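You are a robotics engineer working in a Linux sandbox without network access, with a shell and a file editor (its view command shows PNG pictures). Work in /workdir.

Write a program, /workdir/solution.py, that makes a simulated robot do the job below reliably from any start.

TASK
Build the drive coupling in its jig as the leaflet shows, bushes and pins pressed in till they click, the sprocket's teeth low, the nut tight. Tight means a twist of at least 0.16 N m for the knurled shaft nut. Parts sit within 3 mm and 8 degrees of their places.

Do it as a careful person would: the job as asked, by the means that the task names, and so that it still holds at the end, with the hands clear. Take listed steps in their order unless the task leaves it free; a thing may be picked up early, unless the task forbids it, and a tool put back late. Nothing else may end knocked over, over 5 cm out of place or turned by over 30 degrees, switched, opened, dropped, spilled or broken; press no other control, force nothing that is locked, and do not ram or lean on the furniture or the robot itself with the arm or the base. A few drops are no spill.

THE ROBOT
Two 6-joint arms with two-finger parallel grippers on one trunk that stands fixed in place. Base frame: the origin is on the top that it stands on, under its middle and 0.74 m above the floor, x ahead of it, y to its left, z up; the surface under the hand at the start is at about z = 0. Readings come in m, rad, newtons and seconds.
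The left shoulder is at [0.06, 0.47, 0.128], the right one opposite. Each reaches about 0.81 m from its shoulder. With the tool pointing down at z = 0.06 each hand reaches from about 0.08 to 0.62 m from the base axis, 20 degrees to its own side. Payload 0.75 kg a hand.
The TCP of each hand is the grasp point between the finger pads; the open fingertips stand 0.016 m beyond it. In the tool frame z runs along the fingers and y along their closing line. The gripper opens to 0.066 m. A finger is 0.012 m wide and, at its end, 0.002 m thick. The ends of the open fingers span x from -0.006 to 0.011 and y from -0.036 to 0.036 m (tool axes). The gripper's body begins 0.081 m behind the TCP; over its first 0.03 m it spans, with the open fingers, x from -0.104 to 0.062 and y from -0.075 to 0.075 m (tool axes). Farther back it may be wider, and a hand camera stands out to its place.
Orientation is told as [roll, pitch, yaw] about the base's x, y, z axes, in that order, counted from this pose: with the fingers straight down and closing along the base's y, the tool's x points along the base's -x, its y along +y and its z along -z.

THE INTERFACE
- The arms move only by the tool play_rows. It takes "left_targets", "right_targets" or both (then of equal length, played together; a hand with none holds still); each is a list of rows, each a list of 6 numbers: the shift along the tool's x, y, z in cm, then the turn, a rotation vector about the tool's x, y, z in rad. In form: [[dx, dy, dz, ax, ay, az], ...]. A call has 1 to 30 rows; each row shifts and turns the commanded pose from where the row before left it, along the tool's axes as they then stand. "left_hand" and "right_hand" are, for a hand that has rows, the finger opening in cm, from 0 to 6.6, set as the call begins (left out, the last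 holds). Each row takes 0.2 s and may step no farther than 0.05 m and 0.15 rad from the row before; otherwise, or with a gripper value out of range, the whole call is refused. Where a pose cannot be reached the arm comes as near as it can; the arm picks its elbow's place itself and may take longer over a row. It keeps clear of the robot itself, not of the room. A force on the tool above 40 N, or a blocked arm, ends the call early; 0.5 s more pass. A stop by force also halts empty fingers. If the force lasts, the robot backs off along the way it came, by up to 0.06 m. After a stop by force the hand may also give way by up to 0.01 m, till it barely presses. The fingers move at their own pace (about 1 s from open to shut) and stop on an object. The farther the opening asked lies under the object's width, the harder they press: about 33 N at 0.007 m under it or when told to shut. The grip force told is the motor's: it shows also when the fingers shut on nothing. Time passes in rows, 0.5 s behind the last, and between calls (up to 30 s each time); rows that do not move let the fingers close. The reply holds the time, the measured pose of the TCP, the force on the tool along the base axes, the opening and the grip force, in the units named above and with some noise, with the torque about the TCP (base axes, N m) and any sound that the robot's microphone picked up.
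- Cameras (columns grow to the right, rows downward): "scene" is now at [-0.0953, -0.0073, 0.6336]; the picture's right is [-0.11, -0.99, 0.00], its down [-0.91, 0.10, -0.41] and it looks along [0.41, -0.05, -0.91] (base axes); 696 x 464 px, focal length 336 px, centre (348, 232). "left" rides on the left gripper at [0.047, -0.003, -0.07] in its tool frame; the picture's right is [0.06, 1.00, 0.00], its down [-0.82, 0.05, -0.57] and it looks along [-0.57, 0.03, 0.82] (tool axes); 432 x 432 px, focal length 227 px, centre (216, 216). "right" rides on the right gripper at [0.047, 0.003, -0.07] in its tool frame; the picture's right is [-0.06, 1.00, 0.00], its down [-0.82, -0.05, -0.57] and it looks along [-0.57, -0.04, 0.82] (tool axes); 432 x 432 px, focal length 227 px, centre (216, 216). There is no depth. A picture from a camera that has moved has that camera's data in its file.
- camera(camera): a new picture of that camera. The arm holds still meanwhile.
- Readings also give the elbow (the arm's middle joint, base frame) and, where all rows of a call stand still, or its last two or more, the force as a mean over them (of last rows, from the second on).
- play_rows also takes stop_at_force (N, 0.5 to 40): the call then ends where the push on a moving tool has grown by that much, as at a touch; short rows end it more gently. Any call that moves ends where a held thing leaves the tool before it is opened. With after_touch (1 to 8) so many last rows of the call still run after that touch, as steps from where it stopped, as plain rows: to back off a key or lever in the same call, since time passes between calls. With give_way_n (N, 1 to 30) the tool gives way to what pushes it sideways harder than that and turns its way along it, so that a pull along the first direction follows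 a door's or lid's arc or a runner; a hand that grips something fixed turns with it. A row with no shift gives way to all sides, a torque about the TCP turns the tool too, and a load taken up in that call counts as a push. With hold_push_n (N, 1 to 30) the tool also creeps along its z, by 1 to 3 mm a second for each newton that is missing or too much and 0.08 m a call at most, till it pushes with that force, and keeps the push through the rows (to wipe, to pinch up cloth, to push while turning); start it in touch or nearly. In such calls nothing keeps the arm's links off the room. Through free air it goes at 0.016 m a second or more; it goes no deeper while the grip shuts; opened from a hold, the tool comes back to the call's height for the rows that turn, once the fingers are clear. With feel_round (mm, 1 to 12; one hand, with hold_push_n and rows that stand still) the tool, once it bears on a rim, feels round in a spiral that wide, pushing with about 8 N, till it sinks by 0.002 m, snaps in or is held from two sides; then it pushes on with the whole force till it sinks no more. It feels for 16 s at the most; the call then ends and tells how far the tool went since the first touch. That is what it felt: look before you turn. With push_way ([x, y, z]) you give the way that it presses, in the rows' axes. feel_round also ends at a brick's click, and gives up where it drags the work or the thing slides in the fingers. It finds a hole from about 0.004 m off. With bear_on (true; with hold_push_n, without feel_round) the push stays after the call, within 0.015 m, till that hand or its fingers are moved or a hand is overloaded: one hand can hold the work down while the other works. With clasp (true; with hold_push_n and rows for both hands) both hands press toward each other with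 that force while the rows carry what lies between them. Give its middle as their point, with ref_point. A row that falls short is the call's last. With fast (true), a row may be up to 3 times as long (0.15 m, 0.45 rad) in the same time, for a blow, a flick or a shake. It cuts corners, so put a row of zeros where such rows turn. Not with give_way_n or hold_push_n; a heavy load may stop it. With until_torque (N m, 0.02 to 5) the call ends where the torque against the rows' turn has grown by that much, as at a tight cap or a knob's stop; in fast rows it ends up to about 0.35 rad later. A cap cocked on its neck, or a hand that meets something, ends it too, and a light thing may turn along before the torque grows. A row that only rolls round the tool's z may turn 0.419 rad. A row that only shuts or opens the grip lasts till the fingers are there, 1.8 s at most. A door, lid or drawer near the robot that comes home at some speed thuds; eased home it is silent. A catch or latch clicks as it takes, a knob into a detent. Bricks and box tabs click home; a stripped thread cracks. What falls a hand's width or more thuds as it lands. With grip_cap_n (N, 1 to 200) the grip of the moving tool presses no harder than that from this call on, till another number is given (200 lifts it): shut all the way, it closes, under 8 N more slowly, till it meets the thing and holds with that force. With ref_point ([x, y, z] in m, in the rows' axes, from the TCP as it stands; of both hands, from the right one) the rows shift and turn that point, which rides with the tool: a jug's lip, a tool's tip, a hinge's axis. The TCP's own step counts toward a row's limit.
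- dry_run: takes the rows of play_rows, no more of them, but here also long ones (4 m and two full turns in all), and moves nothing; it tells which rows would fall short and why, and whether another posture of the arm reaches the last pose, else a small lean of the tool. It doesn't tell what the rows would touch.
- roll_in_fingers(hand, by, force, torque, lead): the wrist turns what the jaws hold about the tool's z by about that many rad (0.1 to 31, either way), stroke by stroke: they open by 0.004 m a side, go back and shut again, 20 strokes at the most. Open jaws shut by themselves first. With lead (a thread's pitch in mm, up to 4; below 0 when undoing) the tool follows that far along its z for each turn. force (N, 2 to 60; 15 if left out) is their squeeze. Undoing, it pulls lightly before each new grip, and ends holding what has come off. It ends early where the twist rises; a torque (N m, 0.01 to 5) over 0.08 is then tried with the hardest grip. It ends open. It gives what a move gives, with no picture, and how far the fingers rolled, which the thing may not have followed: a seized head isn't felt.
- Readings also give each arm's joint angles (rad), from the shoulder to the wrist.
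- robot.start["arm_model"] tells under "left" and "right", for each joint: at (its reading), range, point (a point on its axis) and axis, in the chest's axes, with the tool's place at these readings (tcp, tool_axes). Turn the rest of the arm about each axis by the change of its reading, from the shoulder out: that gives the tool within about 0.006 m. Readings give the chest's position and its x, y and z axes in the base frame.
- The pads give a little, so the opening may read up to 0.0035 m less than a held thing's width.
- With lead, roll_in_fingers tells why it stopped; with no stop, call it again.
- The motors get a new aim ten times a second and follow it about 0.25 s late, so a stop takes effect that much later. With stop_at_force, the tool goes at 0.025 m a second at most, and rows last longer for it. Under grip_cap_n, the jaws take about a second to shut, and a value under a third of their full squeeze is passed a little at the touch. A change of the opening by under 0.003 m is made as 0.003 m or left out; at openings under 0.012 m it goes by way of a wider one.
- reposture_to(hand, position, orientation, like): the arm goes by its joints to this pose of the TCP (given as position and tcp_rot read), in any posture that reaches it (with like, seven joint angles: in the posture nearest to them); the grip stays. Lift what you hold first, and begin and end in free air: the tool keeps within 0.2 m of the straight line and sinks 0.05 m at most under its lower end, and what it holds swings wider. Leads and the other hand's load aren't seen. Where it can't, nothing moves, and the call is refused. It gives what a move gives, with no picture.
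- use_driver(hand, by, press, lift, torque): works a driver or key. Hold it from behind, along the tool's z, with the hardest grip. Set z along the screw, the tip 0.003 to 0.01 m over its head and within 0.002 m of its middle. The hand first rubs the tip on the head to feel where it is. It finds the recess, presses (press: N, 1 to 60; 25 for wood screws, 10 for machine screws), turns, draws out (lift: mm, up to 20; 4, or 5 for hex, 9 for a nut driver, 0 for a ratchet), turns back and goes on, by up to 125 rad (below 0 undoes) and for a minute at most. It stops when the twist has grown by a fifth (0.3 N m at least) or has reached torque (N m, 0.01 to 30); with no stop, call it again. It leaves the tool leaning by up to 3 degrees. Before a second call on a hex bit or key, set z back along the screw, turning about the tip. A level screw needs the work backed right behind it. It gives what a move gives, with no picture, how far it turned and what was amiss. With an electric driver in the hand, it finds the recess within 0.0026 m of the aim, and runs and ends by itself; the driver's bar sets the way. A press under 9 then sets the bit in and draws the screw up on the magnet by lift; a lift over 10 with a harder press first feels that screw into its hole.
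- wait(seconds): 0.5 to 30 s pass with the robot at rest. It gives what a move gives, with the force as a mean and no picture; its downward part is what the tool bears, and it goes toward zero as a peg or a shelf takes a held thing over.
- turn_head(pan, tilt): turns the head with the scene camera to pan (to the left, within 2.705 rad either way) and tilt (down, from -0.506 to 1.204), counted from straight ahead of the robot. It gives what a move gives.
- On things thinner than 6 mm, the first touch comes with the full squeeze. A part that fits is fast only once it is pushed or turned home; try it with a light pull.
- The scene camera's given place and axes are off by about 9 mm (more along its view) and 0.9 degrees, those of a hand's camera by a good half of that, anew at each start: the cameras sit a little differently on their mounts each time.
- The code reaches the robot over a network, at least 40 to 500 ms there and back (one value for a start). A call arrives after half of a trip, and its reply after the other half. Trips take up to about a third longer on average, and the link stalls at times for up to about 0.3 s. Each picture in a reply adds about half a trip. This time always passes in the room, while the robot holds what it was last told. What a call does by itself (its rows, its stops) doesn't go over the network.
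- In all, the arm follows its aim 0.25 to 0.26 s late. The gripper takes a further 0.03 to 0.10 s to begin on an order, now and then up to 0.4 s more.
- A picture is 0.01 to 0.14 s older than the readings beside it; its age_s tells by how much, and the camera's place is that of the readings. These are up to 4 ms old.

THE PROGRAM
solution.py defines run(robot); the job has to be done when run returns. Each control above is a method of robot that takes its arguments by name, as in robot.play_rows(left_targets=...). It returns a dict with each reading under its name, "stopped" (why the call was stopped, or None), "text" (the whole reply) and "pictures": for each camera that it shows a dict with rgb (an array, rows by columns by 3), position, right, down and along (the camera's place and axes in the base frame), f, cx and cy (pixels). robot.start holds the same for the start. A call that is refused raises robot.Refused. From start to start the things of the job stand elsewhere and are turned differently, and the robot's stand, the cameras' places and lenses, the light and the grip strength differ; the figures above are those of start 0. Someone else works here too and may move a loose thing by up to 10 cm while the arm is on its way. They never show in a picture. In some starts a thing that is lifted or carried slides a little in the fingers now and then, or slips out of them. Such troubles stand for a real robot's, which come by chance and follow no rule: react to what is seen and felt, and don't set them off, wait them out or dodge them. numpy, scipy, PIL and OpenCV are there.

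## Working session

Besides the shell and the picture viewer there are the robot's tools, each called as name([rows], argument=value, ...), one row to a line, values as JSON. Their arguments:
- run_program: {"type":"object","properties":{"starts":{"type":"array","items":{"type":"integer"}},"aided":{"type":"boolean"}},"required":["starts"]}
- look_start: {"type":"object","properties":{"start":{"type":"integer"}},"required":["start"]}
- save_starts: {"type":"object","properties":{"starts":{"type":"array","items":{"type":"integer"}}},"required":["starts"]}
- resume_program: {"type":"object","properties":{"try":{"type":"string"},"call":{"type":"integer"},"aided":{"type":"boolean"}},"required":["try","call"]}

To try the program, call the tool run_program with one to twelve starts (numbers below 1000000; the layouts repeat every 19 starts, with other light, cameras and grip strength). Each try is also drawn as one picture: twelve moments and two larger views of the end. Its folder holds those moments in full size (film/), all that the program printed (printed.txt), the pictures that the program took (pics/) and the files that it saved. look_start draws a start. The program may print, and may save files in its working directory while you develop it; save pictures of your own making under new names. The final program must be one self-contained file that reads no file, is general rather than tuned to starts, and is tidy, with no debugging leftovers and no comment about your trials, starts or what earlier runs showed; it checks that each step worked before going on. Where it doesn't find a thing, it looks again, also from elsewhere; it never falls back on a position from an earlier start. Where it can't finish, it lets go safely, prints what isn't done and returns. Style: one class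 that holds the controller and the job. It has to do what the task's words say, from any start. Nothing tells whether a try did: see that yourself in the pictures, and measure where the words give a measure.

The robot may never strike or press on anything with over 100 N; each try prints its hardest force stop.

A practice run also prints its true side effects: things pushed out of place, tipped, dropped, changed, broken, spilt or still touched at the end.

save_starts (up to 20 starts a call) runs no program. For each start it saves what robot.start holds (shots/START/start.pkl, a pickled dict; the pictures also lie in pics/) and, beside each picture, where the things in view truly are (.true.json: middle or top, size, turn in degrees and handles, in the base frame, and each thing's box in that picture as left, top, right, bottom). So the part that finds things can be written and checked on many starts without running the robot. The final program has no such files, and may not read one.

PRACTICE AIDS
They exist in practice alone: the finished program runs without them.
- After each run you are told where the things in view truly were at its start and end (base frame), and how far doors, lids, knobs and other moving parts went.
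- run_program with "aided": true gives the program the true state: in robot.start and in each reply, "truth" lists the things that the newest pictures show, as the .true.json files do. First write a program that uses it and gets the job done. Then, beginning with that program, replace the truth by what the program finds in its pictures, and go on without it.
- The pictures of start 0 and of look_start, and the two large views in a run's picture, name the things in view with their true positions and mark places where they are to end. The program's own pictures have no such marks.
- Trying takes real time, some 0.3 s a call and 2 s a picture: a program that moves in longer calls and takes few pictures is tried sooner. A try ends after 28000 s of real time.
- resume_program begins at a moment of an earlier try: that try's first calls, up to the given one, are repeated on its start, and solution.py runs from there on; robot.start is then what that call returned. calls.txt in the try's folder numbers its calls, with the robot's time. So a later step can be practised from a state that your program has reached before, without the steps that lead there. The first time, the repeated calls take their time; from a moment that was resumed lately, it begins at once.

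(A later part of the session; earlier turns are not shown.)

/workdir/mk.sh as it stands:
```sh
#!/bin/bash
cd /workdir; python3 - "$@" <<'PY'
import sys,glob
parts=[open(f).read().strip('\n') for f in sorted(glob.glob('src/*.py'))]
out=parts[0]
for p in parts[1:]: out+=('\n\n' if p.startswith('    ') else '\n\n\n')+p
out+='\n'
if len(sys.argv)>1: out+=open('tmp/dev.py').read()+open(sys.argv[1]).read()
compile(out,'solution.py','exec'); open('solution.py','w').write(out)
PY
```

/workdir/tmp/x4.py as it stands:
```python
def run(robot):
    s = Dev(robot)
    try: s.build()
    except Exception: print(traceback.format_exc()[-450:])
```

```bash
cd /workdir && sed -n 271,530p src/g_job.py
```

```text
        return Shape(sum((s.solids for s in shapes), ()), sum((s.circles for s in shapes), ()))

    def obstacles(self, but=None):
        things = [(SHAPES[part.kind], part.pose) for part in self.parts if part is not but]
        if self.hub is not None:
            things += [(JIG, self.hub), (self.assembly(), self.hub)]
        return np.vstack([ROBOT_COLUMNS] + [columns(*thing) for thing in things])

    def gaps(self, tool, points, obstacles):
        placed = carry(tool, points[:, :3])
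        gaps = np.minimum(column_gaps(placed, obstacles), clutter_gaps(placed, self.clutter))
        return np.minimum(gaps, placed[:, 2] + 2 * MM) - points[:, 3]

    def awkwardness(self, hand, tool, opening, obstacles, rise=HOVER, sink=0.0):
        """How awkward it is to come down to a pose from above; infinite where the arm cannot."""
        lifts = [shift(z=z) @ tool for z in (sink, rise / 3, rise)]
        joints = self.joints_for(hand, tool)
        spare = leeway(joints)
        spare = min(spare, leeway(self.joints_for(hand, lifts[-1]))) if spare > 0 else spare
        if spare <= 0:
            return np.inf
        gaps = np.concatenate([self.gaps(lift, gripper_points(opening), obstacles) for lift in lifts])
        if gaps.min() < -4 * MM:
            return np.inf
        crowding = np.sum(np.maximum(1 - gaps / (14 * MM), 0) ** 3) / 4 + 5 * max(-gaps.min(), 0) / MM
        stretch = 3 * max(1 - spare / 0.3, 0) ** 2 + 1.5 * max(1.1 - joints[2], 0)
        failures = sum(name == hand and (abs(tool - other)[:3] < (0.2, 0.2, 0.2, 0.02)).all()
                       for name, other in self.dead_ends)
        return crowding + stretch + 4 * failures + 0.1 * abs(joints[5]) + 0.1 * abs(joints[3])

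    def best_tool(self, hand, tools, *limits):
        return min(((self.awkwardness(hand, tool, *limits), tool) for tool in tools), key=lambda pair: pair[0])

    def tucked(self, hand, waist=0.0, roll=0.0):
        joints = backward(hand, pose(SHOULDERS[hand] + (0.22, 0, 0.125)) @ DOWN)
        return np.r_[waist, joints[1:5], roll]

    def travel(self, hand, target):
        """Go by the joints to a pose, on the shortest of some ways that is free."""
        arm, obstacles = self.arms[hand], self.obstacles()
        points = gripper_points(self.width(hand))
        if arm.held:
            points = np.vstack([points, shape_points(SHAPES[arm.held.kind], arm.held.pose)])
        ends = [self.joints(hand), self.joints_for(hand, target)]

        def gap(joints):
            return self.gaps(self.tool(hand, joints), points, obstacles).min()

        def detours(joints):
            tucked = self.tucked(hand, joints[0], joints[5])
            lifted = [self.joints_for(hand, shift(z=z) @ self.tool(hand, joints)) for z in (0.03, 0.07, 0.12, 0.18)]
            return [joints] + [q for q in lifted if leeway(q) > 0] + [joints + s * (tucked - joints) for s in (0.3, 0.6, 1)]

        def spaced(corners, pace):
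            tips = np.array([forward(hand, q)[:3, 3] for q in corners])
            lengths = np.maximum(np.linalg.norm(np.diff(tips, axis=0), axis=1) / 0.04,
                                 abs(np.diff(corners, axis=0)).max(1) / 0.13) + 1e-6
            marks = np.r_[0, np.cumsum(lengths)]
            return np.array([np.interp(pace(marks[-1]), marks, column) for column in np.transpose(corners)]).T

        def eased(length):
            speeds = np.r_[0.3, 0.65, np.ones(max(int(np.ceil(length - 2)), 0)), 0.6, 0.3, 0.12, 0.04]
            return np.cumsum(speeds) * length / speeds.sum()

        def shortfall(corners):
            way = spaced(corners, lambda length: np.arange(0.3, length, 0.4))
            tips = np.array([forward(hand, q)[:3, 3] for q in [*ends, *way]])
            needed = np.min([gap(q) + 0.4 * np.linalg.norm(tips[2:] - tip, axis=1) for q, tip in zip(ends, tips)], 0)
            return max((min(need - 2 * MM, 0.025) - gap(q) for q, need in zip(way, needed)), default=0)

        ways = [[ends[0], a, b, ends[1]] for a in detours(ends[0]) for b in detours(ends[1])]
        ways.sort(key=lambda corners: len(spaced(corners, lambda length: np.arange(0, length, 0.1))))
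        way = next((way for way in ways if shortfall(way) <= 0), None) or min(ways, key=shortfall)
        self.follow(hand, spaced(way, eased))

    def parked(self, hand):
        return abs(self.joints(hand) - self.tucked(hand)).max() < 0.1

    def make_room(self, hand):
        self.park(HANDS[1 - HANDS.index(hand)])

    def park(self, hand):
        if not self.parked(hand):
            self.travel(hand, self.tool(hand, self.tucked(hand)))

    # ------------------------------------------------------------ looking

    def look(self, hand):
        picture, tool = self.robot.camera(camera=hand)["pictures"][hand], self.tool(hand)
        view = make_view(picture, tool @ self.arms[hand].mount)
        view.hidden = finger_silhouette(view, tool, self.width(hand))
        return view

    def survey(self):
        """Park the hands and map the bench with the scene camera."""
        for hand in HANDS:
            self.park(hand)
        picture = self.robot.camera(camera="scene")["pictures"]["scene"]
        view = make_view(picture, self.scene_error @ told_pose(picture))
        if self.hub is None:
            fit = find_hub(view, classify_pixels(view))
            if fit is None or fit.quality < 0.6:
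                raise Setback("the lower hub is not in sight")
            self.hub = pose((*fit.pose[:2, 3], HUB_FACE)) @ turn_z(wrap(heading(fit.pose[:3, 0]), np.pi / 2))
        view.hidden = silhouette(view, JIG, self.hub, 1) | silhouette(view, self.assembly(), self.hub, 2)
        pixels = classify_pixels(view)
        self.note_parts(find_parts(view, pixels))
        known = view.hidden.copy()
        for part in self.parts:
            known |= silhouette(view, SHAPES[part.kind], part.pose, 3)
        self.clutter = clutter_field(view, pixels, known)

    def note_parts(self, seen):
        """List the parts that the scene camera shows.

        What a hand has seen from close by outranks them, and of the other earlier parts as many
        are kept in mind as are missing.
        """
        seen = [part for part in seen if column_gaps(part.pose[None, :3, 3], ROBOT_COLUMNS[:1])[0] > 0.005]
        kept = [part for part in self.parts if part.seen_close and any(apart(part, other) < 0.025 for other in seen)]
        unseen = [part for part in self.parts if all(apart(part, other) >= 0.025 for other in seen)]
        seen = [part for part in seen if all(apart(part, other) >= 0.025 for other in kept)]
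        for part in seen:
            part.doubt = sum(other.kind == part.kind and apart(other, part) < 0.02 for other in self.misses)
        self.parts = sorted(kept + seen, key=lambda part: part.doubt - part.overlap - part.seen_close)
        for part in unseen:
            needed = sum(len(self.free_places(step)) for step in STEPS if step.kind == part.kind)
            if len(self.candidates(part.kind)) < needed:
                self.parts.append(part)

    def note_close(self, part):
        part.seen_close, part.doubt = True, 0
        self.parts = [part] + [other for other in self.parts if apart(part, other) >= 0.02]

    def candidates(self, kind):
        return [part for part in self.parts if part.kind == kind and part.doubt < 2]

    def bench_view(self, hand):
        """A hand's picture without the jig, and the loose parts in it."""
        view = self.look(hand)
        view.hidden |= silhouette(view, self.assembly(), self.hub, 1)
        return view, find_parts(view, classify_pixels(view))

    def look_at(self, hand, spot):
        """The loose parts that a hand sees from above a spot; none if it cannot get there."""
        tools = [place @ turn_y(tilt * DEG) @ DOWN @ shift(0.02, 0, -0.13)
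                 for place in spins(spot, 12) for tilt in (0, -20)]
        cost, tool = self.best_tool(hand, tools, OPEN + 0.02, self.obstacles(), 0.01)
        if cost > 5:
            return []
        self.travel(hand, tool)
        return self.bench_view(hand)[1]

    def search(self, kind):
        """Look over the bench with the hands' cameras, and closer at each glimpse, till a part of this kind shows."""
        offset = next(self.search_offsets)
        for hand, side in zip(HANDS, (1, -1)):
            self.grip(hand, OPEN)
            spots = [shift(x + offset, side * (y + offset)) for x, y in LOOKOUTS]
            spots[:0] = [shift(*part.pose[:2, 3]) for part in self.misses[-1:] if part.kind == kind]
            glimpsed = []
            while spots:
                spot = spots.pop(0)
                for part in self.look_at(hand, spot):
                    if part.kind != kind:
                        continue
                    if part.clear and flat_gap(part.pose, spot) < 0.17:
                        self.note_close(part)
                    elif len(glimpsed) < 5 and all(apart(part, other) > 0.04 for other in glimpsed):
                        glimpsed.append(part)
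                        spots.insert(0, shift(*part.pose[:2, 3]))
                if self.candidates(kind):
                    return
            self.park(hand)
        self.vain_searches += 1
        raise Setback(f"no {kind} is in sight")

    def find_mount(self, hand):
        """Place a hand's camera by where it sees the fingers, against another background if need be."""
        shape = finger_shape(self.width(hand))
        for waist in (0, 0.3, 0.6, 0.9):
            self.travel(hand, self.tool(hand, self.tucked(hand, waist)))
            view, tool = self.look(hand), self.tool(hand)
            view.hidden[:] = False
            starts = [slide_outline(view, shape, pose(back * MM * view.pose[:3, 2]) @ tool, 36)[1]
                      for back in range(-24, 25, 3)]
            fit = max((fit_outline(view, shape, start, (6, 6, 6, 0.6, 0.6, 0.6), tool, spans=(6, 4, 3, 2, 2))
                       for start in starts), key=lambda fit: fit.quality)
            if fit.quality > 0.85 - 0.2 * waist:
                self.arms[hand].mount = inverse(fit.pose) @ view.pose
                return
        raise Setback(f"the {hand} camera does not show the fingers clearly")

    def calibrate(self, hand):
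        """Learn an arm's errors from varied views of the lower hub."""
        obstacles, shape, taken = self.obstacles(), SHAPES["lower hub"], []
        for _ in range(9):
            distance = 0.095 if taken else 0.15
            tools = [place @ turn_y(tilt * DEG) @ DOWN @ shift(0.2 * distance, 0, -distance)
                     for place in spins(self.hub, 12) for tilt in (-15, 0, 25, 50)]
            options = [(self.joints_for(hand, tool), tool) for tool in tools
                       if self.awkwardness(hand, tool, OPEN + 0.03, obstacles, 0.01) < 2]
            if not options or len(taken) == 5:
                break
            joints, tool = max(options, key=lambda option: min(
                (np.linalg.norm((option[0] - q) * (2, 2, 2, 1, 1, 0.6)) for q in taken), default=-option[1][2, 2]))
            self.travel(hand, tool)
            view = self.look(hand)
            tries = [slide_outline(view, shape, self.hub @ turn_z(yaw * DEG), 45) for yaw in (-6, 0, 6)]
            fit = fit_outline(view, shape, max(tries, key=lambda t: t[0])[1], (30, 30, 30, 6, 6, 8),
                              spans=(10, 8, 6, 5, 4, 3, 2, 2, 1.5))
            taken.append(joints)
            if fit.quality > 0.6:
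                self.add_sighting(hand, fit)
        if sum(sighting[0] == hand for sighting in self.sightings) < 3:
            raise Setback(f"the {hand} camera does not show the lower hub clearly")

    def add_sighting(self, hand, fit):
        """Solve anew for both arms' errors and the hub's place."""
        joints = self.joints(hand)
        noise = fit.covariance + np.diag([0.3 * MM] * 3 + [0.12 * DEG] * 3) ** 2
        self.sightings.append((hand, joints, self.torques(hand, joints), inverse(self.tool(hand)) @ fit.pose,
                               np.linalg.inv(np.linalg.cholesky(noise))))

        def unpack(values):
            errors = {name: USUAL_ERRORS + ERROR_SPREAD * part for name, part in zip(HANDS, values[:30].reshape(2, -1))}
            return errors, self.hub @ shift(*values[30:32] * 0.03) @ turn_z(values[32] * 0.1)

        def misses(values):
            errors, hub = unpack(values)
            return np.concatenate([values] + [
                weight @ to_twist(inverse(hub) @ true_pose(name, q, torques, errors[name]) @ seen)
                for name, q, torques, seen, weight in self.sightings])

        errors, hub = unpack(least_squares(misses, np.zeros(33), method="lm", max_nfev=300).x)
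        self.scene_error = pose(hub[:3, 3] - self.hub[:3, 3]) @ self.scene_error
        self.hub = hub
        for name in HANDS:
            self.arms[name].errors = errors[name]

    def prepare(self):
        """Find the jig, and calibrate the cameras and the arms."""
        for hand in HANDS:
            self.take_aim(hand)
            self.travel(hand, self.tool(hand, self.tucked(hand, self.joints(hand)[0])))
            self.park(hand)
        pan, tilt = next(self.head_poses)
        self.reply = self.robot.turn_head(pan=pan, tilt=tilt)
        self.survey()
        for hand in HANDS:
            self.find_mount(hand)
            self.calibrate(hand)
            self.park(hand)
        self.ready = True
```

```bash
cd /workdir && cat src/h_pick.py
```

```text
    # ------------------------------------------------------------ taking and setting down

    def bench_plan(self, hand, part, place, grasp):
        """The best way to hold a part with this grasp where it rests at a place."""
        opening = min((GRIPS[part.kind].width + 14) * MM, OPEN)
        tools = [spun @ grasp for spun in spins(place, 2 if part.stance == "lying" else 24)]
        cost, tool = self.best_tool(hand, tools, opening, self.obstacles(but=part))
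        return Plan(cost, hand, grasp, tool)

    def seat(self, step, at):
        return self.hub @ shift(at[0] * MM, at[1] * MM, step.seat * MM)

    def seat_plan(self, hand, step, grasp):
        """The best way to bring a part that is held so to one of its free places, and that place."""
        opening, obstacles = (GRIPS[step.kind].width + 7) * MM, self.obstacles()
        plans = []
        for at in self.free_places(step):
            tools = [seat @ grasp for seat in spins(self.seat(step, at), 4 if step.kind == "upper hub" else 24)]
            cost, tool = self.best_tool(hand, tools, opening, obstacles, (step.clear - step.seat + 12) * MM, 3 * MM)
            plans.append((Plan(cost, hand, grasp, tool), at))
        return min(plans, key=lambda pair: pair[0].cost)

    def free_places(self, step):
        return [at for at in step.places if (step, at) not in self.fitted]

    def free_spots(self, part):
        """Poses for a part to rest in, with room around them, where both arms may reach."""
        spots = np.array([(x, y, 0.02) for x in np.arange(0.08, 0.46, 0.04) for y in np.arange(-0.3, 0.31, 0.04)])
        room = np.minimum(column_gaps(spots, self.obstacles(but=part)), clutter_gaps(spots, self.clutter))
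        room -= max(radius(SHAPES[part.kind]), 0.025)
        best = np.argsort(0.3 * abs(spots[:, 1]) - np.minimum(room, 0.06))
        return [place @ STANCES[part.kind][part.stance] for spot in spots[best][room[best] > 0.02][:25]
                for place in spins(shift(*spot[:2]), 12 if part.stance == "lying" else 1)]

    def choose(self, step):
        """A part for this step, how to take it, and how to set it down first if it cannot go straight on."""
        onward = {(hand, tilt): cost + self.seat_plan(hand, step, grasp_pose(step.kind, tilt))[0].cost
                  for hand in HANDS for tilt, cost in GRIPS[step.kind].leans.items()}
        onward = {key: cost for key, cost in onward.items() if np.isfinite(cost)}
        parts = self.candidates(step.kind)

        def straight_on(part, place):
            plans = [(self.bench_plan(hand, part, place, grasp_pose(step.kind, tilt)), cost + 5 * part.doubt)
                     for (hand, tilt), cost in onward.items()]
            return min(((plan.cost + cost, plan) for plan, cost in plans), key=lambda pair: pair[0],
                       default=(np.inf, None))

        options = [(*straight_on(part, part.pose), None, part) for part in parts[:len(self.free_places(step))]]
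        for part in parts:
            if min(option[0] for option in options) < DETOUR + 2:
                break
            takes = [(self.bench_plan(hand, part, part.pose, grasp), cost)
                     for hand in HANDS for grasp, cost in bench_grasps(part)]
            takes = sorted((take for take in takes if np.isfinite(take[0].cost)), key=lambda t: t[0].cost + t[1])[:3]
            for place in self.free_spots(part) if takes else ():
                then = straight_on(part, place)[0]
                for take, cost in takes if np.isfinite(then) else ():
                    put = self.bench_plan(take.hand, part, place, take.grasp)
                    options.append((DETOUR + take.cost + cost + put.cost + then, take, put, part))
        cost, take, put, part = min(options, key=lambda option: option[0], default=(np.inf, None, None, None))
        if not np.isfinite(cost):
            for part in parts:
                self.forget(part)
            raise Setback(f"no {step.kind} is in reach")
        return part, take, put

    def forget(self, part):
        """Take a part off the list, and doubt it if the scene camera shows it there again."""
        self.parts = [other for other in self.parts if other is not part]
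        self.misses.append(part)

    def measure(self, hand, part):
        """Find a part again in the hand's picture; None if it is not there."""
        (view, seen), shape = self.bench_view(hand), SHAPES[part.kind]
        starts = [(part.pose, 30)] + [(other.pose, 6) for other in seen if apart(other, part) < 0.035
                                      and (other.kind, other.stance) == (part.kind, part.stance)]
        if part.stance == "lying":
            heed_tint(view)
            starts += [(start @ PROPPED, reach) for start, reach in starts if start[2, 2] > 0
                       and column_gaps(start[None, :3, 3], columns(JIG, self.hub))[0] < 0.012]
            place = best_fit(fit_resting(view, shape, start, reach, range(-16, 17, 4), (3, 3, 0.3, 0.1, 0.1, 3))
                             for start, reach in starts).pose
            level = pose(place[:3, 3]) @ turn_z(heading(place[:3, 2]))
            fit = best_fit(fit_outline(view, shape, pose(along * MM * level[:3, 0]) @ place,
                                       (10, 0.5, 0.2, 0.1, 0.1, 1), place, level, spans=(3, 2, 2, 1.5))
                           for along in np.arange(-9, 10, 1.5))
        else:
            fit = best_fit(fit_resting(view, shape, start, reach, YAWS.get(part.kind, (0,))) for start, reach in starts)
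        if fit.quality < (0.4 if part.stance == "lying" else 0.5):
            for other in seen:
                if other.kind == part.kind and other.clear and 0.035 <= apart(other, part) < 0.12:
                    self.note_close(other)
            return None
        upright = fit.pose[:3, 2] if part.stance == "lying" else part.pose[:3, 2]
        part.pose = pose(fit.pose[:3, 3], swing(fit.pose[:3, 2], upright)[:3, :3] @ fit.pose[:3, :3])
        part.seen_close = True
        return fit

    def pick(self, part, plan):
        hand, arm, grip = plan.hand, self.arms[plan.hand], GRIPS[part.kind]
        self.grip(hand, min((grip.width + 30) * MM, OPEN))
        self.travel(hand, shift(z=HOVER + 0.01) @ plan.tool)
        tool, opening = plan.tool, min((grip.width + 14) * MM, OPEN)
        for rise in (max(height(SHAPES[part.kind]) * part.pose[2, 2] - grip.tips * MM, 0.015) + 0.007, None):
            before = part.pose
            if not self.measure(hand, part):
                self.forget(part)
                raise Setback(f"the {part.kind} is not where it was")
            turn = wrap(heading(part.pose[:3, 2]) - heading(before[:3, 2])) if part.stance == "lying" else 0.0
            tool = pose(part.pose[:3, 3]) @ turn_z(turn) @ pose(-before[:3, 3]) @ tool
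            cost = self.awkwardness(hand, tool, opening, self.obstacles(but=part))
            if abs(turn) > 0.4 or abs(part.pose - before)[2, 2] > 0.1 or cost > plan.cost + 2:
                raise Setback(f"the {part.kind} has to be taken another way")
            if rise:
                self.slide(hand, shift(z=rise) @ tool)
        self.grip(hand, opening)
        self.home_in(hand, tool, run_up=10 * MM, pace=3 * MM)
        short = (self.tool(hand) - tool)[2, 3]
        self.grip(hand, 0.0)
        part.seen_close = False
        if not self.holds(hand, part.kind):
            self.dead_ends.append((hand, tool))
            raise Setback(f"the fingers missed the {part.kind}")
        resting = part.pose if part.kind in YAWS else tool @ inverse(plan.grasp)
        gripped = inverse(self.tool(hand)) @ shift(z=short * (short > MM)) @ resting
        gripped[1, 3] = 0
        self.parts = [other for other in self.parts if other is not part]
        arm.held = SimpleNamespace(kind=part.kind, stance=part.stance, pose=gripped, jolted=False)
        self.slide(hand, shift(z=HOVER) @ tool)
        self.check_held(hand, self.look(hand))

    def holds(self, hand, kind):
        """Whether the fingers stand as far apart as that part is wide; a bush gives."""
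        return -(14 if kind == "bush" else 5) < self.width(hand) / MM - GRIPS[kind].width < 2

    def check_held(self, hand, view):
        """Measure how the part sits in the fingers, where it may have slid or swung."""
        held, tool = self.arms[hand].held, self.tool(hand)
        if not self.holds(hand, held.kind):
            raise Setback(f"the {held.kind} has slipped")
        shape, pinch = SHAPES[held.kind], tool @ pose(PAD_TIP - 6 * MM * UP)
        if held.kind == "bush":
            shape = shape._replace(squash=(self.width(hand) + MM) / (2 * radius(shape)))
        moves = [(np.eye(4), 1)]
        moves += [(shift(z=-drop * MM), 0.8) for drop in np.arange(5, height(shape) / MM - GRIPS[held.kind].tips, 5)]
        moves += [(pinch @ turn_y(side * angle * DEG) @ inverse(pinch), 0.9 if held.jolted else 0.5)
                  for angle in (10, 20, 30, 42) for side in (1, -1)]
        fits = []
        for move, weight in moves:
            expected = move @ tool @ held.pose
            tries = [fit_outline(view, shape, start, (1.5, 0.5, 1, 0.7, 3, 3), expected, pinch)
                     for start in (expected, slide_outline(view, shape, expected, 12)[1])]
            fits += [fit._replace(evidence=fit.evidence * weight) for fit in tries]
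        fit = best_fit(fits)
        if fit.quality > 0.5:
            held.pose = inverse(tool) @ fit.pose
        return fit

    def sight_hub(self, hand, view):
        """Where the hand's camera has the assembly, in that arm's own reckoning; it can turn in the jig."""
        held, shape = self.arms[hand].held, self.assembly()
        hidden = view.hidden.copy()
        if held:
            view.hidden |= silhouette(view, SHAPES[held.kind], self.tool(hand) @ held.pose, 3)
        slid, fits = slide_outline(view, shape, self.hub, 12)[1], []
        for yaw in range(-36, 37, 4):
            turn = turn_z(yaw * DEG)
            for start in (slid,) if yaw else (slid, self.hub):
                fit = fit_outline(view, shape, start @ turn, (3, 3, 0.8, 0.3, 0.3, 2), self.hub @ turn)
                fits.append(fit._replace(evidence=fit.evidence - (6 + 0.2 * abs(yaw) if yaw else 0)))
        view.hidden = hidden
        fit = self.last_fit = best_fit(fits)
        if fit.quality < 0.5:
            return self.hub
        self.hub = self.hub @ turn_z(heading((inverse(self.hub) @ fit.pose)[:3, 0]))
        return fit.pose
```

```bash
cd /workdir && cat src/i_fit.py; cat tmp/dev.py
```

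```text
    def let_go(self, hand):
        arm = self.arms[hand]
        kind, arm.held = arm.held.kind, None
        self.take_aim(hand)
        self.grip(hand, (GRIPS[kind].width + 7) * MM)

    def set_down(self, plan):
        hand = plan.hand
        foot = plan.tool @ self.arms[hand].held.pose
        tool = shift(z=(plan.tool @ inverse(plan.grasp))[2, 3] - foot[2, 3]) @ plan.tool
        self.travel(hand, shift(z=0.025) @ tool)
        self.slide(hand, shift(z=-1.5 * MM) @ tool, pace=0.006)
        self.let_go(hand)
        self.slide(hand, shift(z=HOVER) @ tool)

    def lift_clear(self, hand):
        """Raise the held part straight up, off the shaft if it is on it."""
        tool = self.tool(hand)
        foot = tool @ self.arms[hand].held.pose
        top = HUB_FACE + height(self.assembly()) if flat_gap(foot, self.hub) < 0.015 else 0.0
        self.slide(hand, shift(z=max(top + 0.012 - foot[2, 3], 0.025)) @ tool, pace=0.004)

    def put_back(self, hand):
        held = self.arms[hand].held
        self.lift_clear(hand)
        self.check_held(hand, self.look(hand))
        plans = [self.bench_plan(hand, held, place, inverse(held.pose)) for place in self.free_spots(held)]
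        plans = [plan for plan in plans if np.isfinite(plan.cost)]
        if not plans:
            raise Setback(f"there is no room to put the {held.kind} down")
        self.set_down(min(plans, key=lambda plan: plan.cost))
        self.unsure.clear()

    # ------------------------------------------------------------ fitting

    def rise(self, hand, seat):
        """How high the held part's foot is over a seat."""
        return (self.tool(hand) @ self.arms[hand].held.pose - seat)[2, 3]

    def beside_hub(self, hand, tool):
        """A pose near this one where the held pin does not melt into the bright hub in the picture."""
        held = self.arms[hand].held
        for way in (0.035, 0.05, 0.065):
            tools = [pose(way * spun[:3, 0]) @ tool for spun in spins(np.eye(4))]
            tools = [moved for moved in tools if flat_gap(moved @ held.pose, self.hub) > 0.071]
            cost, best = self.best_tool(hand, tools, self.width(hand), self.obstacles(), 0.005)
            if cost < 4:
                return best
        return tool

    def line_up(self, hand, step):
        """Bring the held part over its place and see both in one picture; give the seat and which place it is."""
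        held = self.arms[hand].held
        plan, at = self.seat_plan(hand, step, inverse(held.pose))
        if not np.isfinite(plan.cost):
            raise Setback(f"the {step.kind} cannot be brought to its place as it is held")
        on_hub = inverse(self.hub) @ plan.tool @ held.pose
        above = shift(z=(step.clear - step.seat + 13) * MM) @ plan.tool
        self.travel(hand, self.beside_hub(hand, above) if step.kind == "pin" else above)
        view = self.look(hand)
        self.check_held(hand, view)
        if step.kind == "pin":
            self.slide(hand, above)
            view = self.look(hand)
        return (self.hub if step.kind == "upper hub" else self.sight_hub(hand, view)) @ on_hub, at

    def feel_in(self, hand, step, seat):
        """Lower the held part lightly into its mouth; where it is held up, stir it in widening circles."""
        arm, mouth = self.arms[hand], (step.mouth - step.seat) * MM
        foot, tool = arm.held.pose[:3, 3], shift(z=mouth) @ seat @ inverse(arm.held.pose)
        depth = min(0.6 * mouth, 6 * MM)
        self.slide(hand, shift(z=max(step.clear - step.mouth + 4, 11) * MM) @ tool)
        self.home_in(hand, shift(z=-depth / 2) @ tool, foot, gap=depth / 2 + 2.5 * MM, run_up=7 * MM)
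        aim, asked, circles = arm.aim, self.rise(hand, seat), [0.8 * MM, 1.6 * MM, 2.5 * MM, 3.5 * MM]
        give = self.softness(hand) * MM
        while self.rise(hand, seat) > mouth - depth:
            miss, lag = (seat - self.tool(hand) @ arm.held.pose)[:2, 3], self.rise(hand, seat) - asked
            drop = min(3.7 * give - max(lag, 0), 4.5 * MM) if lag < 2.5 * give else 0.8 * give
            aim, asked = aim + self.fine_turns(hand, foot, np.r_[0.5 * miss, -drop]), asked - drop
            if lag < 2.5 * give:
                self.rock(hand, np.linspace(arm.aim, aim, 7)[1:])
            elif circles:
                size = circles.pop(0)
                self.rock(hand, [aim + self.fine_turns(hand, foot, size * turn_z(angle)[:3, 0])
                                 for angle in np.arange(20) * np.pi / 6] + [aim])
            else:
                return False
        return True

    def sink(self, hand, seat):
        """Lower the held part in short steps till it is held up; tell how far it stays from home."""
        held, stalls = self.arms[hand].held, 0
        rise = self.rise(hand, seat)
        while stalls < 3 and rise > 0.5 * MM:
            self.slide(hand, shift(z=max(rise - 5 * MM, -2 * MM)) @ seat @ inverse(held.pose), pace=0.002)
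            if flat_gap(self.tool(hand) @ held.pose, seat) > 3.5 * MM:
                return np.inf
            before, rise = rise, self.rise(hand, seat)
            stalls = stalls + 1 if rise > before - MM else 0
        return rise

    def insert(self, hand, step):
        """Put the held part into a place of its own, and tell which."""
        held = self.arms[hand].held
        for _ in range(3):
            seat, at = self.line_up(hand, step)
            self.unsure = [(step, at)]
            self.sounds.clear()
            if step.kind == "nut":
                self.start_nut(hand, step, seat)
                return at
            if self.feel_in(hand, step, seat) and self.sink(hand, seat) < min(9, 0.6 * (step.mouth - step.seat)) * MM:
                return at
            held.jolted = True
            self.dead_ends.append((hand, seat @ inverse(held.pose)))
            self.lift_clear(hand)
        raise Setback(f"the {step.kind} does not go in")

    def fit(self, hand, step):
        at = self.insert(hand, step)
        self.let_go(hand)
        self.slide(hand, shift(z=0.035) @ self.tool(hand))
        self.settle(step, at, self.inspect(hand, step, at))

    def settle(self, step, at, rise=None):
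        """Make sure that a part is in its place, and bring it home if it is not yet."""
        for _ in range(4):
            if self.clicked() if step.kind in PUSH_FITS else self.is_home(step, rise):
                break
            hand, tool = self.pressing_pose(step, at)
            if rise is None:
                self.grip(hand, WIDE)
                self.travel(hand, shift(z=0.04) @ tool)
                rise = self.inspect(hand, step, at)
                if rise is None:
                    self.unsure.remove((step, at))
                    raise Setback(f"the {step.kind} is not in its place")
            else:
                if step.kind == "nut":
                    self.resume_nut(step, rise)
                else:
                    self.press(hand, step, tool, rise)
                rise = None if self.clicked() or step.kind == "nut" else self.inspect(hand, step, at)
        if not self.clicked() and not self.is_home(step, rise):
            raise Setback(f"the {step.kind} does not go home")
        self.unsure.remove((step, at))
        self.fitted.append((step, at))
        self.sounds.clear()

    def is_home(self, step, rise):
        return rise is not None and (rise < 4.5 * MM and self.tight if step.kind == "nut" else rise < 2.5 * MM)

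    def clicked(self):
        return any("snap" in sound or "click" in sound for sound in self.sounds)

    def inspect(self, hand, step, at):
        """How high a part that was let go stands over its seat; None if it is not seen there."""
        view, part, below = self.look(hand), SHAPES[step.kind], self.assembly()
        hidden = view.hidden.copy()
        for z in (0, 0.01, 0.02):
            view.hidden |= silhouette(view, part, shift(z=z) @ self.seat(step, at), 2)
        hub = self.sight_hub(hand, view) if step.kind != "upper hub" else self.hub
        view.hidden = hidden
        seat = hub @ inverse(self.hub) @ self.seat(step, at)
        fits = []
        for z in np.arange(0, step.clear - step.seat + 3, 2):
            blockers = raised(below, -step.seat - z, -np.array(at)).solids
            shape = part._replace(solids=part.solids + tuple(s._replace(edges="") for s in blockers))
            fits += [fit_outline(view, shape, seat @ shift(z=z * MM) @ turn_z(yaw * DEG), (0.4, 0.4, 3, 1, 1, 1),
                                 spans=(3, 2, 2, 1.5)) for yaw in (YAWS[step.kind] if part.lines else (0,))]
        fit = max(fits, key=lambda fit: fit.quality)
        self.last_fit = fit
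        return (fit.pose - seat)[2, 3] if fit.quality > 0.4 else None

    def pressing_pose(self, step, at, tilts=(0, 12, -12)):
        """The hand, with the other one parked, and the tool's pose to press on a part in its place."""
        opening, top = PRESSES[step.kind]
        tools = [spun @ turn_y(tilt * DEG) @ DOWN @ pose(-PAD_TIP) for tilt in tilts
                 for spun in spins(self.seat(step, at) @ shift(z=top * MM))]
        obstacles = self.obstacles()
        _, hand, tool = min(((self.awkwardness(hand, tool, opening * MM, obstacles, 0.04, 3 * MM)
                              + min(self.awkwardness(hand, shift(z=0.03) @ tool, WIDE, obstacles, 0.01), 50)
                              + 8 * lean(tool, DOWN) + 0.7 * self.parked(hand), hand, tool)
                             for hand in HANDS for tool in tools), key=lambda option: option[0])
        self.make_room(hand)
        return hand, tool

    def press(self, hand, step, tool, rise):
        """Press a part home with the fingertips, harder and harder till it clicks."""
        self.grip(hand, PRESSES[step.kind][0] * MM)
        self.travel(hand, shift(z=max(rise, 0) + 0.02) @ tool)
        self.home_in(hand, shift(z=max(rise, 0)) @ tool, gap=3.5 * MM, run_up=5 * MM, pace=2.5 * MM)
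        for force in (7, 14, 20, 25, 29, 33, 37) if step.kind in PUSH_FITS else (6, 12):
            self.push(hand, tool, force)
            if self.clicked() or self.reply[hand + "_wrist_force"][2] > 32 or flat_gap(self.tool(hand), tool) > 8 * MM:
                break
        self.push(hand, tool, 0)
        self.slide(hand, shift(z=0.035) @ tool)
        if not self.clicked():
            self.grip(hand, WIDE)

    # ------------------------------------------------------------ the nut

    def roll(self, hand, angle):
        """Roll the hand, the way that runs a nut down, and give the torque that it then reads."""
        aim = self.arms[hand].aim + ROLL * SENSES[hand] * angle
        self.play(hand, [aim, aim, aim])
        return self.reply[hand + "_wrist_torque"][2]

    def roll_left(self, hand):
        return STROKE / 2 - (self.arms[hand].aim * SENSES[hand])[5]

    def new_grip(self, hand, seat):
        """Open, roll back and take the nut again."""
        self.take_aim(hand)
        self.grip(hand, 0.04)
        self.roll(hand, self.roll_left(hand) - STROKE)
        now = self.tool(hand)
        tool = pose(seat[:3, 3] + 9 * MM * UP, (swing(now[:3, 2], -UP) @ now)[:3, :3]) @ pose(-ROLL_TIP)
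        self.slide(hand, shift(z=7 * MM) @ tool)
        self.home_in(hand, tool, ROLL_TIP, run_up=5 * MM, pace=2.5 * MM)
        self.grip(hand, 0.0)
        if not self.holds(hand, "nut"):
            raise Setback("the fingers missed the nut")
        return self.tool(hand)

    def start_nut(self, hand, step, seat):
        """Set the held nut on its thread with a light push, and screw it on."""
        arm, mouth = self.arms[hand], (step.mouth - step.seat) * MM
        foot = arm.held.pose[:3, 3]
        self.home_in(hand, shift(z=mouth) @ seat @ inverse(arm.held.pose), foot, gap=1.5 * MM)
        aim = arm.aim + self.fine_turns(hand, foot, (mouth - self.rise(hand, seat) - 4 * MM) * UP)
        self.rock(hand, np.linspace(arm.aim, aim, 9)[1:])
        held, arm.held, angle = arm.held, None, self.roll_left(hand)
        self.run_down(hand, seat, THREAD - angle, [self.roll(hand, angle)])
        arm.held = held

    def resume_nut(self, step, rise):
        """Go on with a nut that stands on its thread."""
        hand, tool = self.pressing_pose(step, MIDDLE[0], tilts=(0,))
        self.grip(hand, 0.04)
        self.travel(hand, shift(z=0.03) @ tool)
        seat = self.sight_hub(hand, self.look(hand)) @ shift(z=step.seat * MM)
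        self.roll(hand, self.roll_left(hand) - 1.5)
        idle = [self.roll(hand, 0.3) for _ in range(5)]
        self.run_down(hand, seat, min(rise / PITCH * 2 * np.pi, THREAD), idle)
        self.take_aim(hand)
        self.grip(hand, 0.04)
        self.slide(hand, shift(z=0.035) @ self.tool(hand))

    def run_down(self, hand, seat, to_go, torques):
        """Turn the nut till it is tight, in short steps over the last of about so many radians.

        The twist counts from what the wrist reads while the nut runs free. The hand bears down
        meanwhile: too little, and the hub turns in the jig; too much, and the fingers slide.
        """
        force, strained, tries, tool, tips = 14, [], 0, None, []
        while to_go > -20 and tries < 5:
            if tool is None or tips[-1] < 2 * MM or len(strained) > 5 or self.roll_left(hand) < 0.05:
                if len(strained) > 2:
                    slid = tips[-4] - tips[-1] > 2 * MM
                    force, tries = force + (-2 if slid else 3), tries + 1
                tool, strained = self.new_grip(hand, seat), []
                if to_go < STROKE + 7:
                    self.push(hand, tool, force)
                tips.append((carry(self.tool(hand), ROLL_TIP) - seat[:3, 3])[2])
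            angle = min(self.roll_left(hand), max(to_go - 7, 0.12), STROKE / 3)
            torques.append(self.roll(hand, angle))
            tips.append((carry(self.tool(hand), ROLL_TIP) - seat[:3, 3])[2])
            to_go -= angle
            twist = torques[-1] - np.median(torques[:30])
            strained = strained + [twist] if twist > 0.06 else []
            enough = TWIST + 0.06 - 0.012 * tries
            if len(strained) > 1 and (twist > enough + 0.04 or np.mean(strained[-2:]) > enough) and tips[-1] > MM:
                self.tight = True
                return
        raise Setback("the nut does not get tight")

    # ------------------------------------------------------------ the whole job

    def attempt(self, step):
        """Try to get one part of this step into its place, or nearer to it."""
        if self.unsure:
            self.settle(*self.unsure[-1])
            return
        self.survey()
        if not self.candidates(step.kind):
            self.search(step.kind)
            self.survey()
        part, take, put = self.choose(step)
        self.pick(part, take)
        if put:
            self.set_down(put)
        else:
            self.fit(take.hand, step)

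    def free_hands(self):
        """Get the hands free after a setback, putting back what they still hold."""
        for hand, arm in self.arms.items():
            if arm.held or not self.parked(hand):
                self.take_aim(hand)
                if arm.held and self.holds(hand, arm.held.kind):
                    self.put_back(hand)
                else:
                    arm.held = None
                    self.grip(hand, min(self.width(hand) + 0.012, OPEN))
                    self.slide(hand, shift(z=0.03) @ self.tool(hand))

    def persist(self, action, done, patience):
        """Repeat an action till it is done, has been tried so often or finds nothing; tell whether it is done."""
        troubled, self.vain_searches = False, 0
        for _ in range(patience):
            if done() or self.vain_searches > 3:
                break
            try:
                if troubled:
                    self.free_hands()
                troubled = False
                action()
            except (Setback, self.robot.Refused) as setback:
                print(f"Setback: {setback}.")
                troubled = True
        return done()

    def build(self):
        if self.persist(self.prepare, lambda: self.ready, 4):
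            for step in STEPS:
                if not self.persist(lambda: self.attempt(step), lambda: not self.free_places(step),
                                    8 + 4 * len(step.places)):
                    break
        self.persist(self.withdraw, lambda: all(self.parked(hand) and not self.arms[hand].held for hand in HANDS), 3)
        missing = [f"{len(self.free_places(step))} x {step.kind}" for step in STEPS if self.free_places(step)]
        print(f"Not fitted: {', '.join(missing)}." if missing else "The coupling is built and its nut is tight.")

    def withdraw(self):
        self.free_hands()
        for hand in HANDS:
            self.park(hand)


def run(robot):
    CouplingBuilder(robot).build()


# ======================================================== development
import sys, pickle, os, json, time, traceback
np.set_printoptions(precision=2, suppress=True, linewidth=220)
def kd(nm): return {'lower coupling hub':'lower hub','upper coupling hub':'upper hub'}.get(nm,nm.split()[-1])
def tw(M): return to_twist(M)*([1e3]*3+[1/DEG]*3)
class Spy:
    def __init__(s, robot):
        s.r = robot; s.n = 0; s.start = robot.start; s.Refused = robot.Refused; s.truth = {}; s.t0 = time.time() + 1e9
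    def __getattr__(s, name):
        def call(**k):
            if s.n > 1500 or False: raise RuntimeError('too long')
            r = getattr(s.r, name)(**k); s.n += 1
            if 'text' in r:
                extra = [l for l in r['text'].split('\n') if (l.split(':')[0] not in r or not l.startswith(('left_','right_','time'))) and not l.startswith(('chest','head pan','truth')) and 'allow a turn' not in l and not l.startswith('stops so far') and l.strip()]
                if name != 'camera' and (extra or r.get('stopped')): print('   [%d %s]' % (s.n, name), ' '.join(extra)[:330])
            if name == 'camera': s.truth = r.get('truth', [])
            return r
        return call
class Dev(CouplingBuilder):
    def __init__(s, robot):
        sys.stdout = open('out.txt', 'w', buffering=1); os.makedirs('v', exist_ok=True)
        super().__init__(Spy(robot)); s.tag = ''
    def look(s, hand):
        v = super().look(hand); v.n = s.robot.n
        pickle.dump(dict(rgb=v.rgb.astype(np.uint8), pose=v.pose, f=v.f, c=v.centre, tool=s.tool(hand), width=s.width(hand), hand=hand, tag=s.tag,
                         hub=s.hub, truth=s.robot.truth, held=s.arms[hand].held and vars(s.arms[hand].held), fitted=[(tuple(a),b) for a,b in s.fitted]), open('v/%04d.pkl' % v.n, 'wb'))
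        return v
    def add_sighting(s, hand, fit):
        print('sight', s.robot.n, hand, round(fit.quality, 2), tw(inverse(s.hub) @ fit.pose)); super().add_sighting(hand, fit)
    def find_mount(s, hand):
        m = s.arms[hand].mount; n = s.robot.n; super().find_mount(hand); print('mount', 2 / (s.robot.n - n), tw(inverse(m) @ s.arms[hand].mount))
    def save(s, name):
        d = {k: v for k, v in vars(s).items() if k not in ('robot', 'reply', 'last_fit', 'head_poses', 'search_offsets')}
        d['fitted'] = [(STEPS.index(a), b) for a, b in s.fitted]
        pickle.dump((s.robot.n, d), open('st_%s.pkl' % name, 'wb')); print('==', name, 'call', s.robot.n)
    def load(s, path):
        s.robot.n, d = pickle.load(open('/workdir/runs/' + path, 'rb')); vars(s).update(d); s.fitted = [(STEPS[a], b) for a, b in s.fitted]
    def show(s, hand, tag, target=None):
        r = s.reply; T = s.tool(hand)
        print(tag, 'n', s.robot.n, 'tip', carry(T, PAD_TIP) * 1e3, '' if target is None else 'err %s' % np.r_[(carry(T, PAD_TIP) - carry(target, PAD_TIP)) * 1e3, tw(inverse(target) @ T)[3:]],
              'lag', (s.joints(hand) - s.arms[hand].aim - DROOP * s.torques(hand, s.joints(hand))).round(4) * 1e3, 'F', r[hand + '_wrist_force'], 'w', s.width(hand))
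def resumed(robot):
    if len(robot.start.get('pictures', ())) < 3:
        robot.start = dict(robot.start, pictures=pickle.load(open('/workdir/shots/0/start.pkl', 'rb'))['pictures'])
    return robot

def P(*a): print('  ', *a)
def _note(s, name, kind, after):
    s.robot.fits.append((s.robot.n, name, kind, after)); pickle.dump(s.robot.fits, open('fits.pkl', 'wb'))
def _diff(before, after, R=None):
    F = pose(before[:3, 3], R); return tw(inverse(F) @ after @ inverse(before) @ F).round(1)
def hook(f):
    name = f.__name__[1:]; base = getattr(CouplingBuilder, name)
    setattr(Dev, name, lambda s, *a, **k: f(s, lambda: base(s, *a, **k), *a, **k))
@hook
def _measure(s, go, hand, part):
    b = part.pose
    r = go()
    if r is None: P('measure', s.robot.n, 'FAIL', b[:2, 3]); return
    _note(s, 'measure', part.kind, part.pose); P('measure', s.robot.n, 'q %.2f' % r.quality, _diff(b, part.pose)[[0, 1, 2, 5]]); return r
@hook
def _check_held(s, go, hand, view):
    h = s.arms[hand].held; b = s.tool(hand) @ h.pose; r = go(); _note(s, 'held', h.kind, r.pose)
    P('held', s.robot.n, 'q %.2f' % r.quality, _diff(b, r.pose, s.tool(hand)[:3, :3])); return r
@hook
def _sight_hub(s, go, hand, view):
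    b = s.hub; r = go(); _note(s, 'hub', None, s.last_fit.pose); P('hub', s.robot.n, 'q %.2f' % s.last_fit.quality, _diff(b, s.last_fit.pose)); return r
@hook
def _inspect(s, go, hand, step, at):
    r = go(); _note(s, 'inspect', step.kind, s.last_fit.pose); P('inspect', s.robot.n, 'q %.2f' % s.last_fit.quality, 'rise', r and round(r * 1e3, 1), _diff(s.seat(step, at), s.last_fit.pose)); return r
Spy.fits = []
@hook
def _grip(s, go, hand, opening, **k):
    go()
    if s.reply[hand + '_grasp_force'] > 1: P('grip', s.robot.n, s.width(hand), s.reply[hand + '_grasp_force'], 'tip z %.1f' % (carry(s.tool(hand), PAD_TIP)[2] * 1e3))
def _foot(s, hand):
    d = (s.tool(hand) @ s.arms[hand].held.pose - s.seat_now)[:3, 3] * 1e3
    return '(%.1f %.1f %.1f F%.0f)' % (*d, s.reply[hand + '_wrist_force'][2])
@hook
def _play(s, go, hand, aims, **k):
    go()
    if s.trace is not None and s.arms[hand].held: s.trace.append(_foot(s, hand))
Dev.trace = None; Dev.pushes = []
def _traced(s, go, hand, seat, name):
    s.seat_now = seat; s.trace = []
    try: return go()
    finally: P(name, s.robot.n, len(s.trace), ' '.join(s.trace[-4:]), 'w', s.width(hand), 'lean %.1f' % (lean(s.tool(hand) @ s.arms[hand].held.pose, seat) / DEG) if s.arms[hand].held else ''); s.trace = None
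@hook
def _feel_in(s, go, hand, step, seat): return _traced(s, go, hand, shift(z=(step.mouth - step.seat) * MM) @ seat, 'feel')
@hook
def _sink(s, go, hand, seat): return _traced(s, go, hand, seat, 'sink')
@hook
def _attempt(s, go, step):
    s.tag = step.kind; go(); s.save('%02d' % len(s.fitted))
@hook
def _fit(s, go, hand, step):
    go()
@hook
def _search(s, go, kind):
    n = s.robot.n; go(); P('SEARCH', kind, n, s.robot.n, [p.pose[:2, 3] for p in s.candidates(kind)])
@hook
def _put_back(s, go, hand): P('PUT BACK', s.robot.n); go()
@hook
def _choose(s, go, step):
    t = time.process_time(); part, take, put = r = go()
    print('##', step.kind, take.hand, 'cost %.1f' % take.cost, 'lean %.0f' % (lean(take.tool, DOWN) / DEG), part.pose[:2, 3], 'ov %.2f' % part.overlap, ('put', put.tool[:2, 3]) if put else '', 'cpu %.1f' % (time.process_time() - t)); return r
@hook
def _push(s, go, hand, target, force):
    go(); d = (carry(s.tool(hand), PAD_TIP) - carry(target, PAD_TIP)) * 1e3
    s.pushes.append('%d:(%.0f %.1f F%.0f)' % (force, np.hypot(*d[:2]), d[2], s.reply[hand + '_wrist_force'][2]))
@hook
def _press(s, go, *a):
    s.pushes = []
    try: return go()
    finally: P('press', s.robot.n, ' '.join(s.pushes), s.sounds)

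@hook
def _home_in(s, go, hand, target, point=PAD_TIP, gap=0.0, **k):
    s.home = (carry(target, point) + gap * UP, point, [])
    ok = False
    try: go(); ok = True
    finally:
        L = s.home[2]; s.home = None
        if not ok or L[-1][2] > 1: P('HOME', s.robot.n, ok, len(L), ' '.join('(%.1f %.1f %.1f F%.0f,%.0f,%.0f)' % tuple(l) for l in L[-6:]))
Dev.home = None
_old_play = Dev.play
def _play2(s, hand, aims, **k):
    _old_play(s, hand, aims, **k)
    if s.home: s.home[2].append(np.r_[(carry(s.tool(hand), s.home[1]) - s.home[0]) * 1e3, s.reply[hand + '_wrist_force']])
Dev.play = _play2
@hook
def _run_down(s, go, hand, seat, to_go, torques):
    try: go()
    finally:
        m = np.median(torques[:30]); P('NUT n', len(torques), 'base %.2f' % m, (np.array(torques[-8:]) - m).round(2), 'tip %.1f' % ((carry(s.tool(hand), ROLL_TIP) - seat[:3, 3])[2] * 1e3), 'Fz', s.reply[hand + '_wrist_force'][2], 'hub yaw %.0f' % (heading(s.hub[:3, 0]) / DEG))
Dev.nutlog = None
@hook
def _roll(s, go, hand, angle):
    r = go()
    if s.nutlog is not None and angle > 0: s.nutlog.append('%.2f/%.1f/%.0f' % (r, (carry(s.tool(hand), ROLL_TIP) - s.nutseat[:3, 3])[2] * 1e3, s.reply[hand + '_wrist_force'][2]))
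    return r
@hook
def _new_grip(s, go, hand, seat):
    s.nutseat = seat
    if s.nutlog: open('nut.txt', 'a').write(' '.join(s.nutlog) + '\n')
    s.nutlog = None; r = go(); s.nutlog = ['G%.1f' % ((carry(s.tool(hand), ROLL_TIP) - seat[:3, 3])[2] * 1e3)]; return r
_old_rd = Dev.run_down
def _rd2(s, *a):
    try: _old_rd(s, *a)
    finally:
        if s.nutlog: open('nut.txt', 'a').write(' '.join(s.nutlog) + '\n')
        s.nutlog = None
Dev.run_down = _rd2
```

```bash
cd /workdir && cp -r src tmp/src_c6 && ./mk.sh tmp/x4.py
```

```text
(no output)
```

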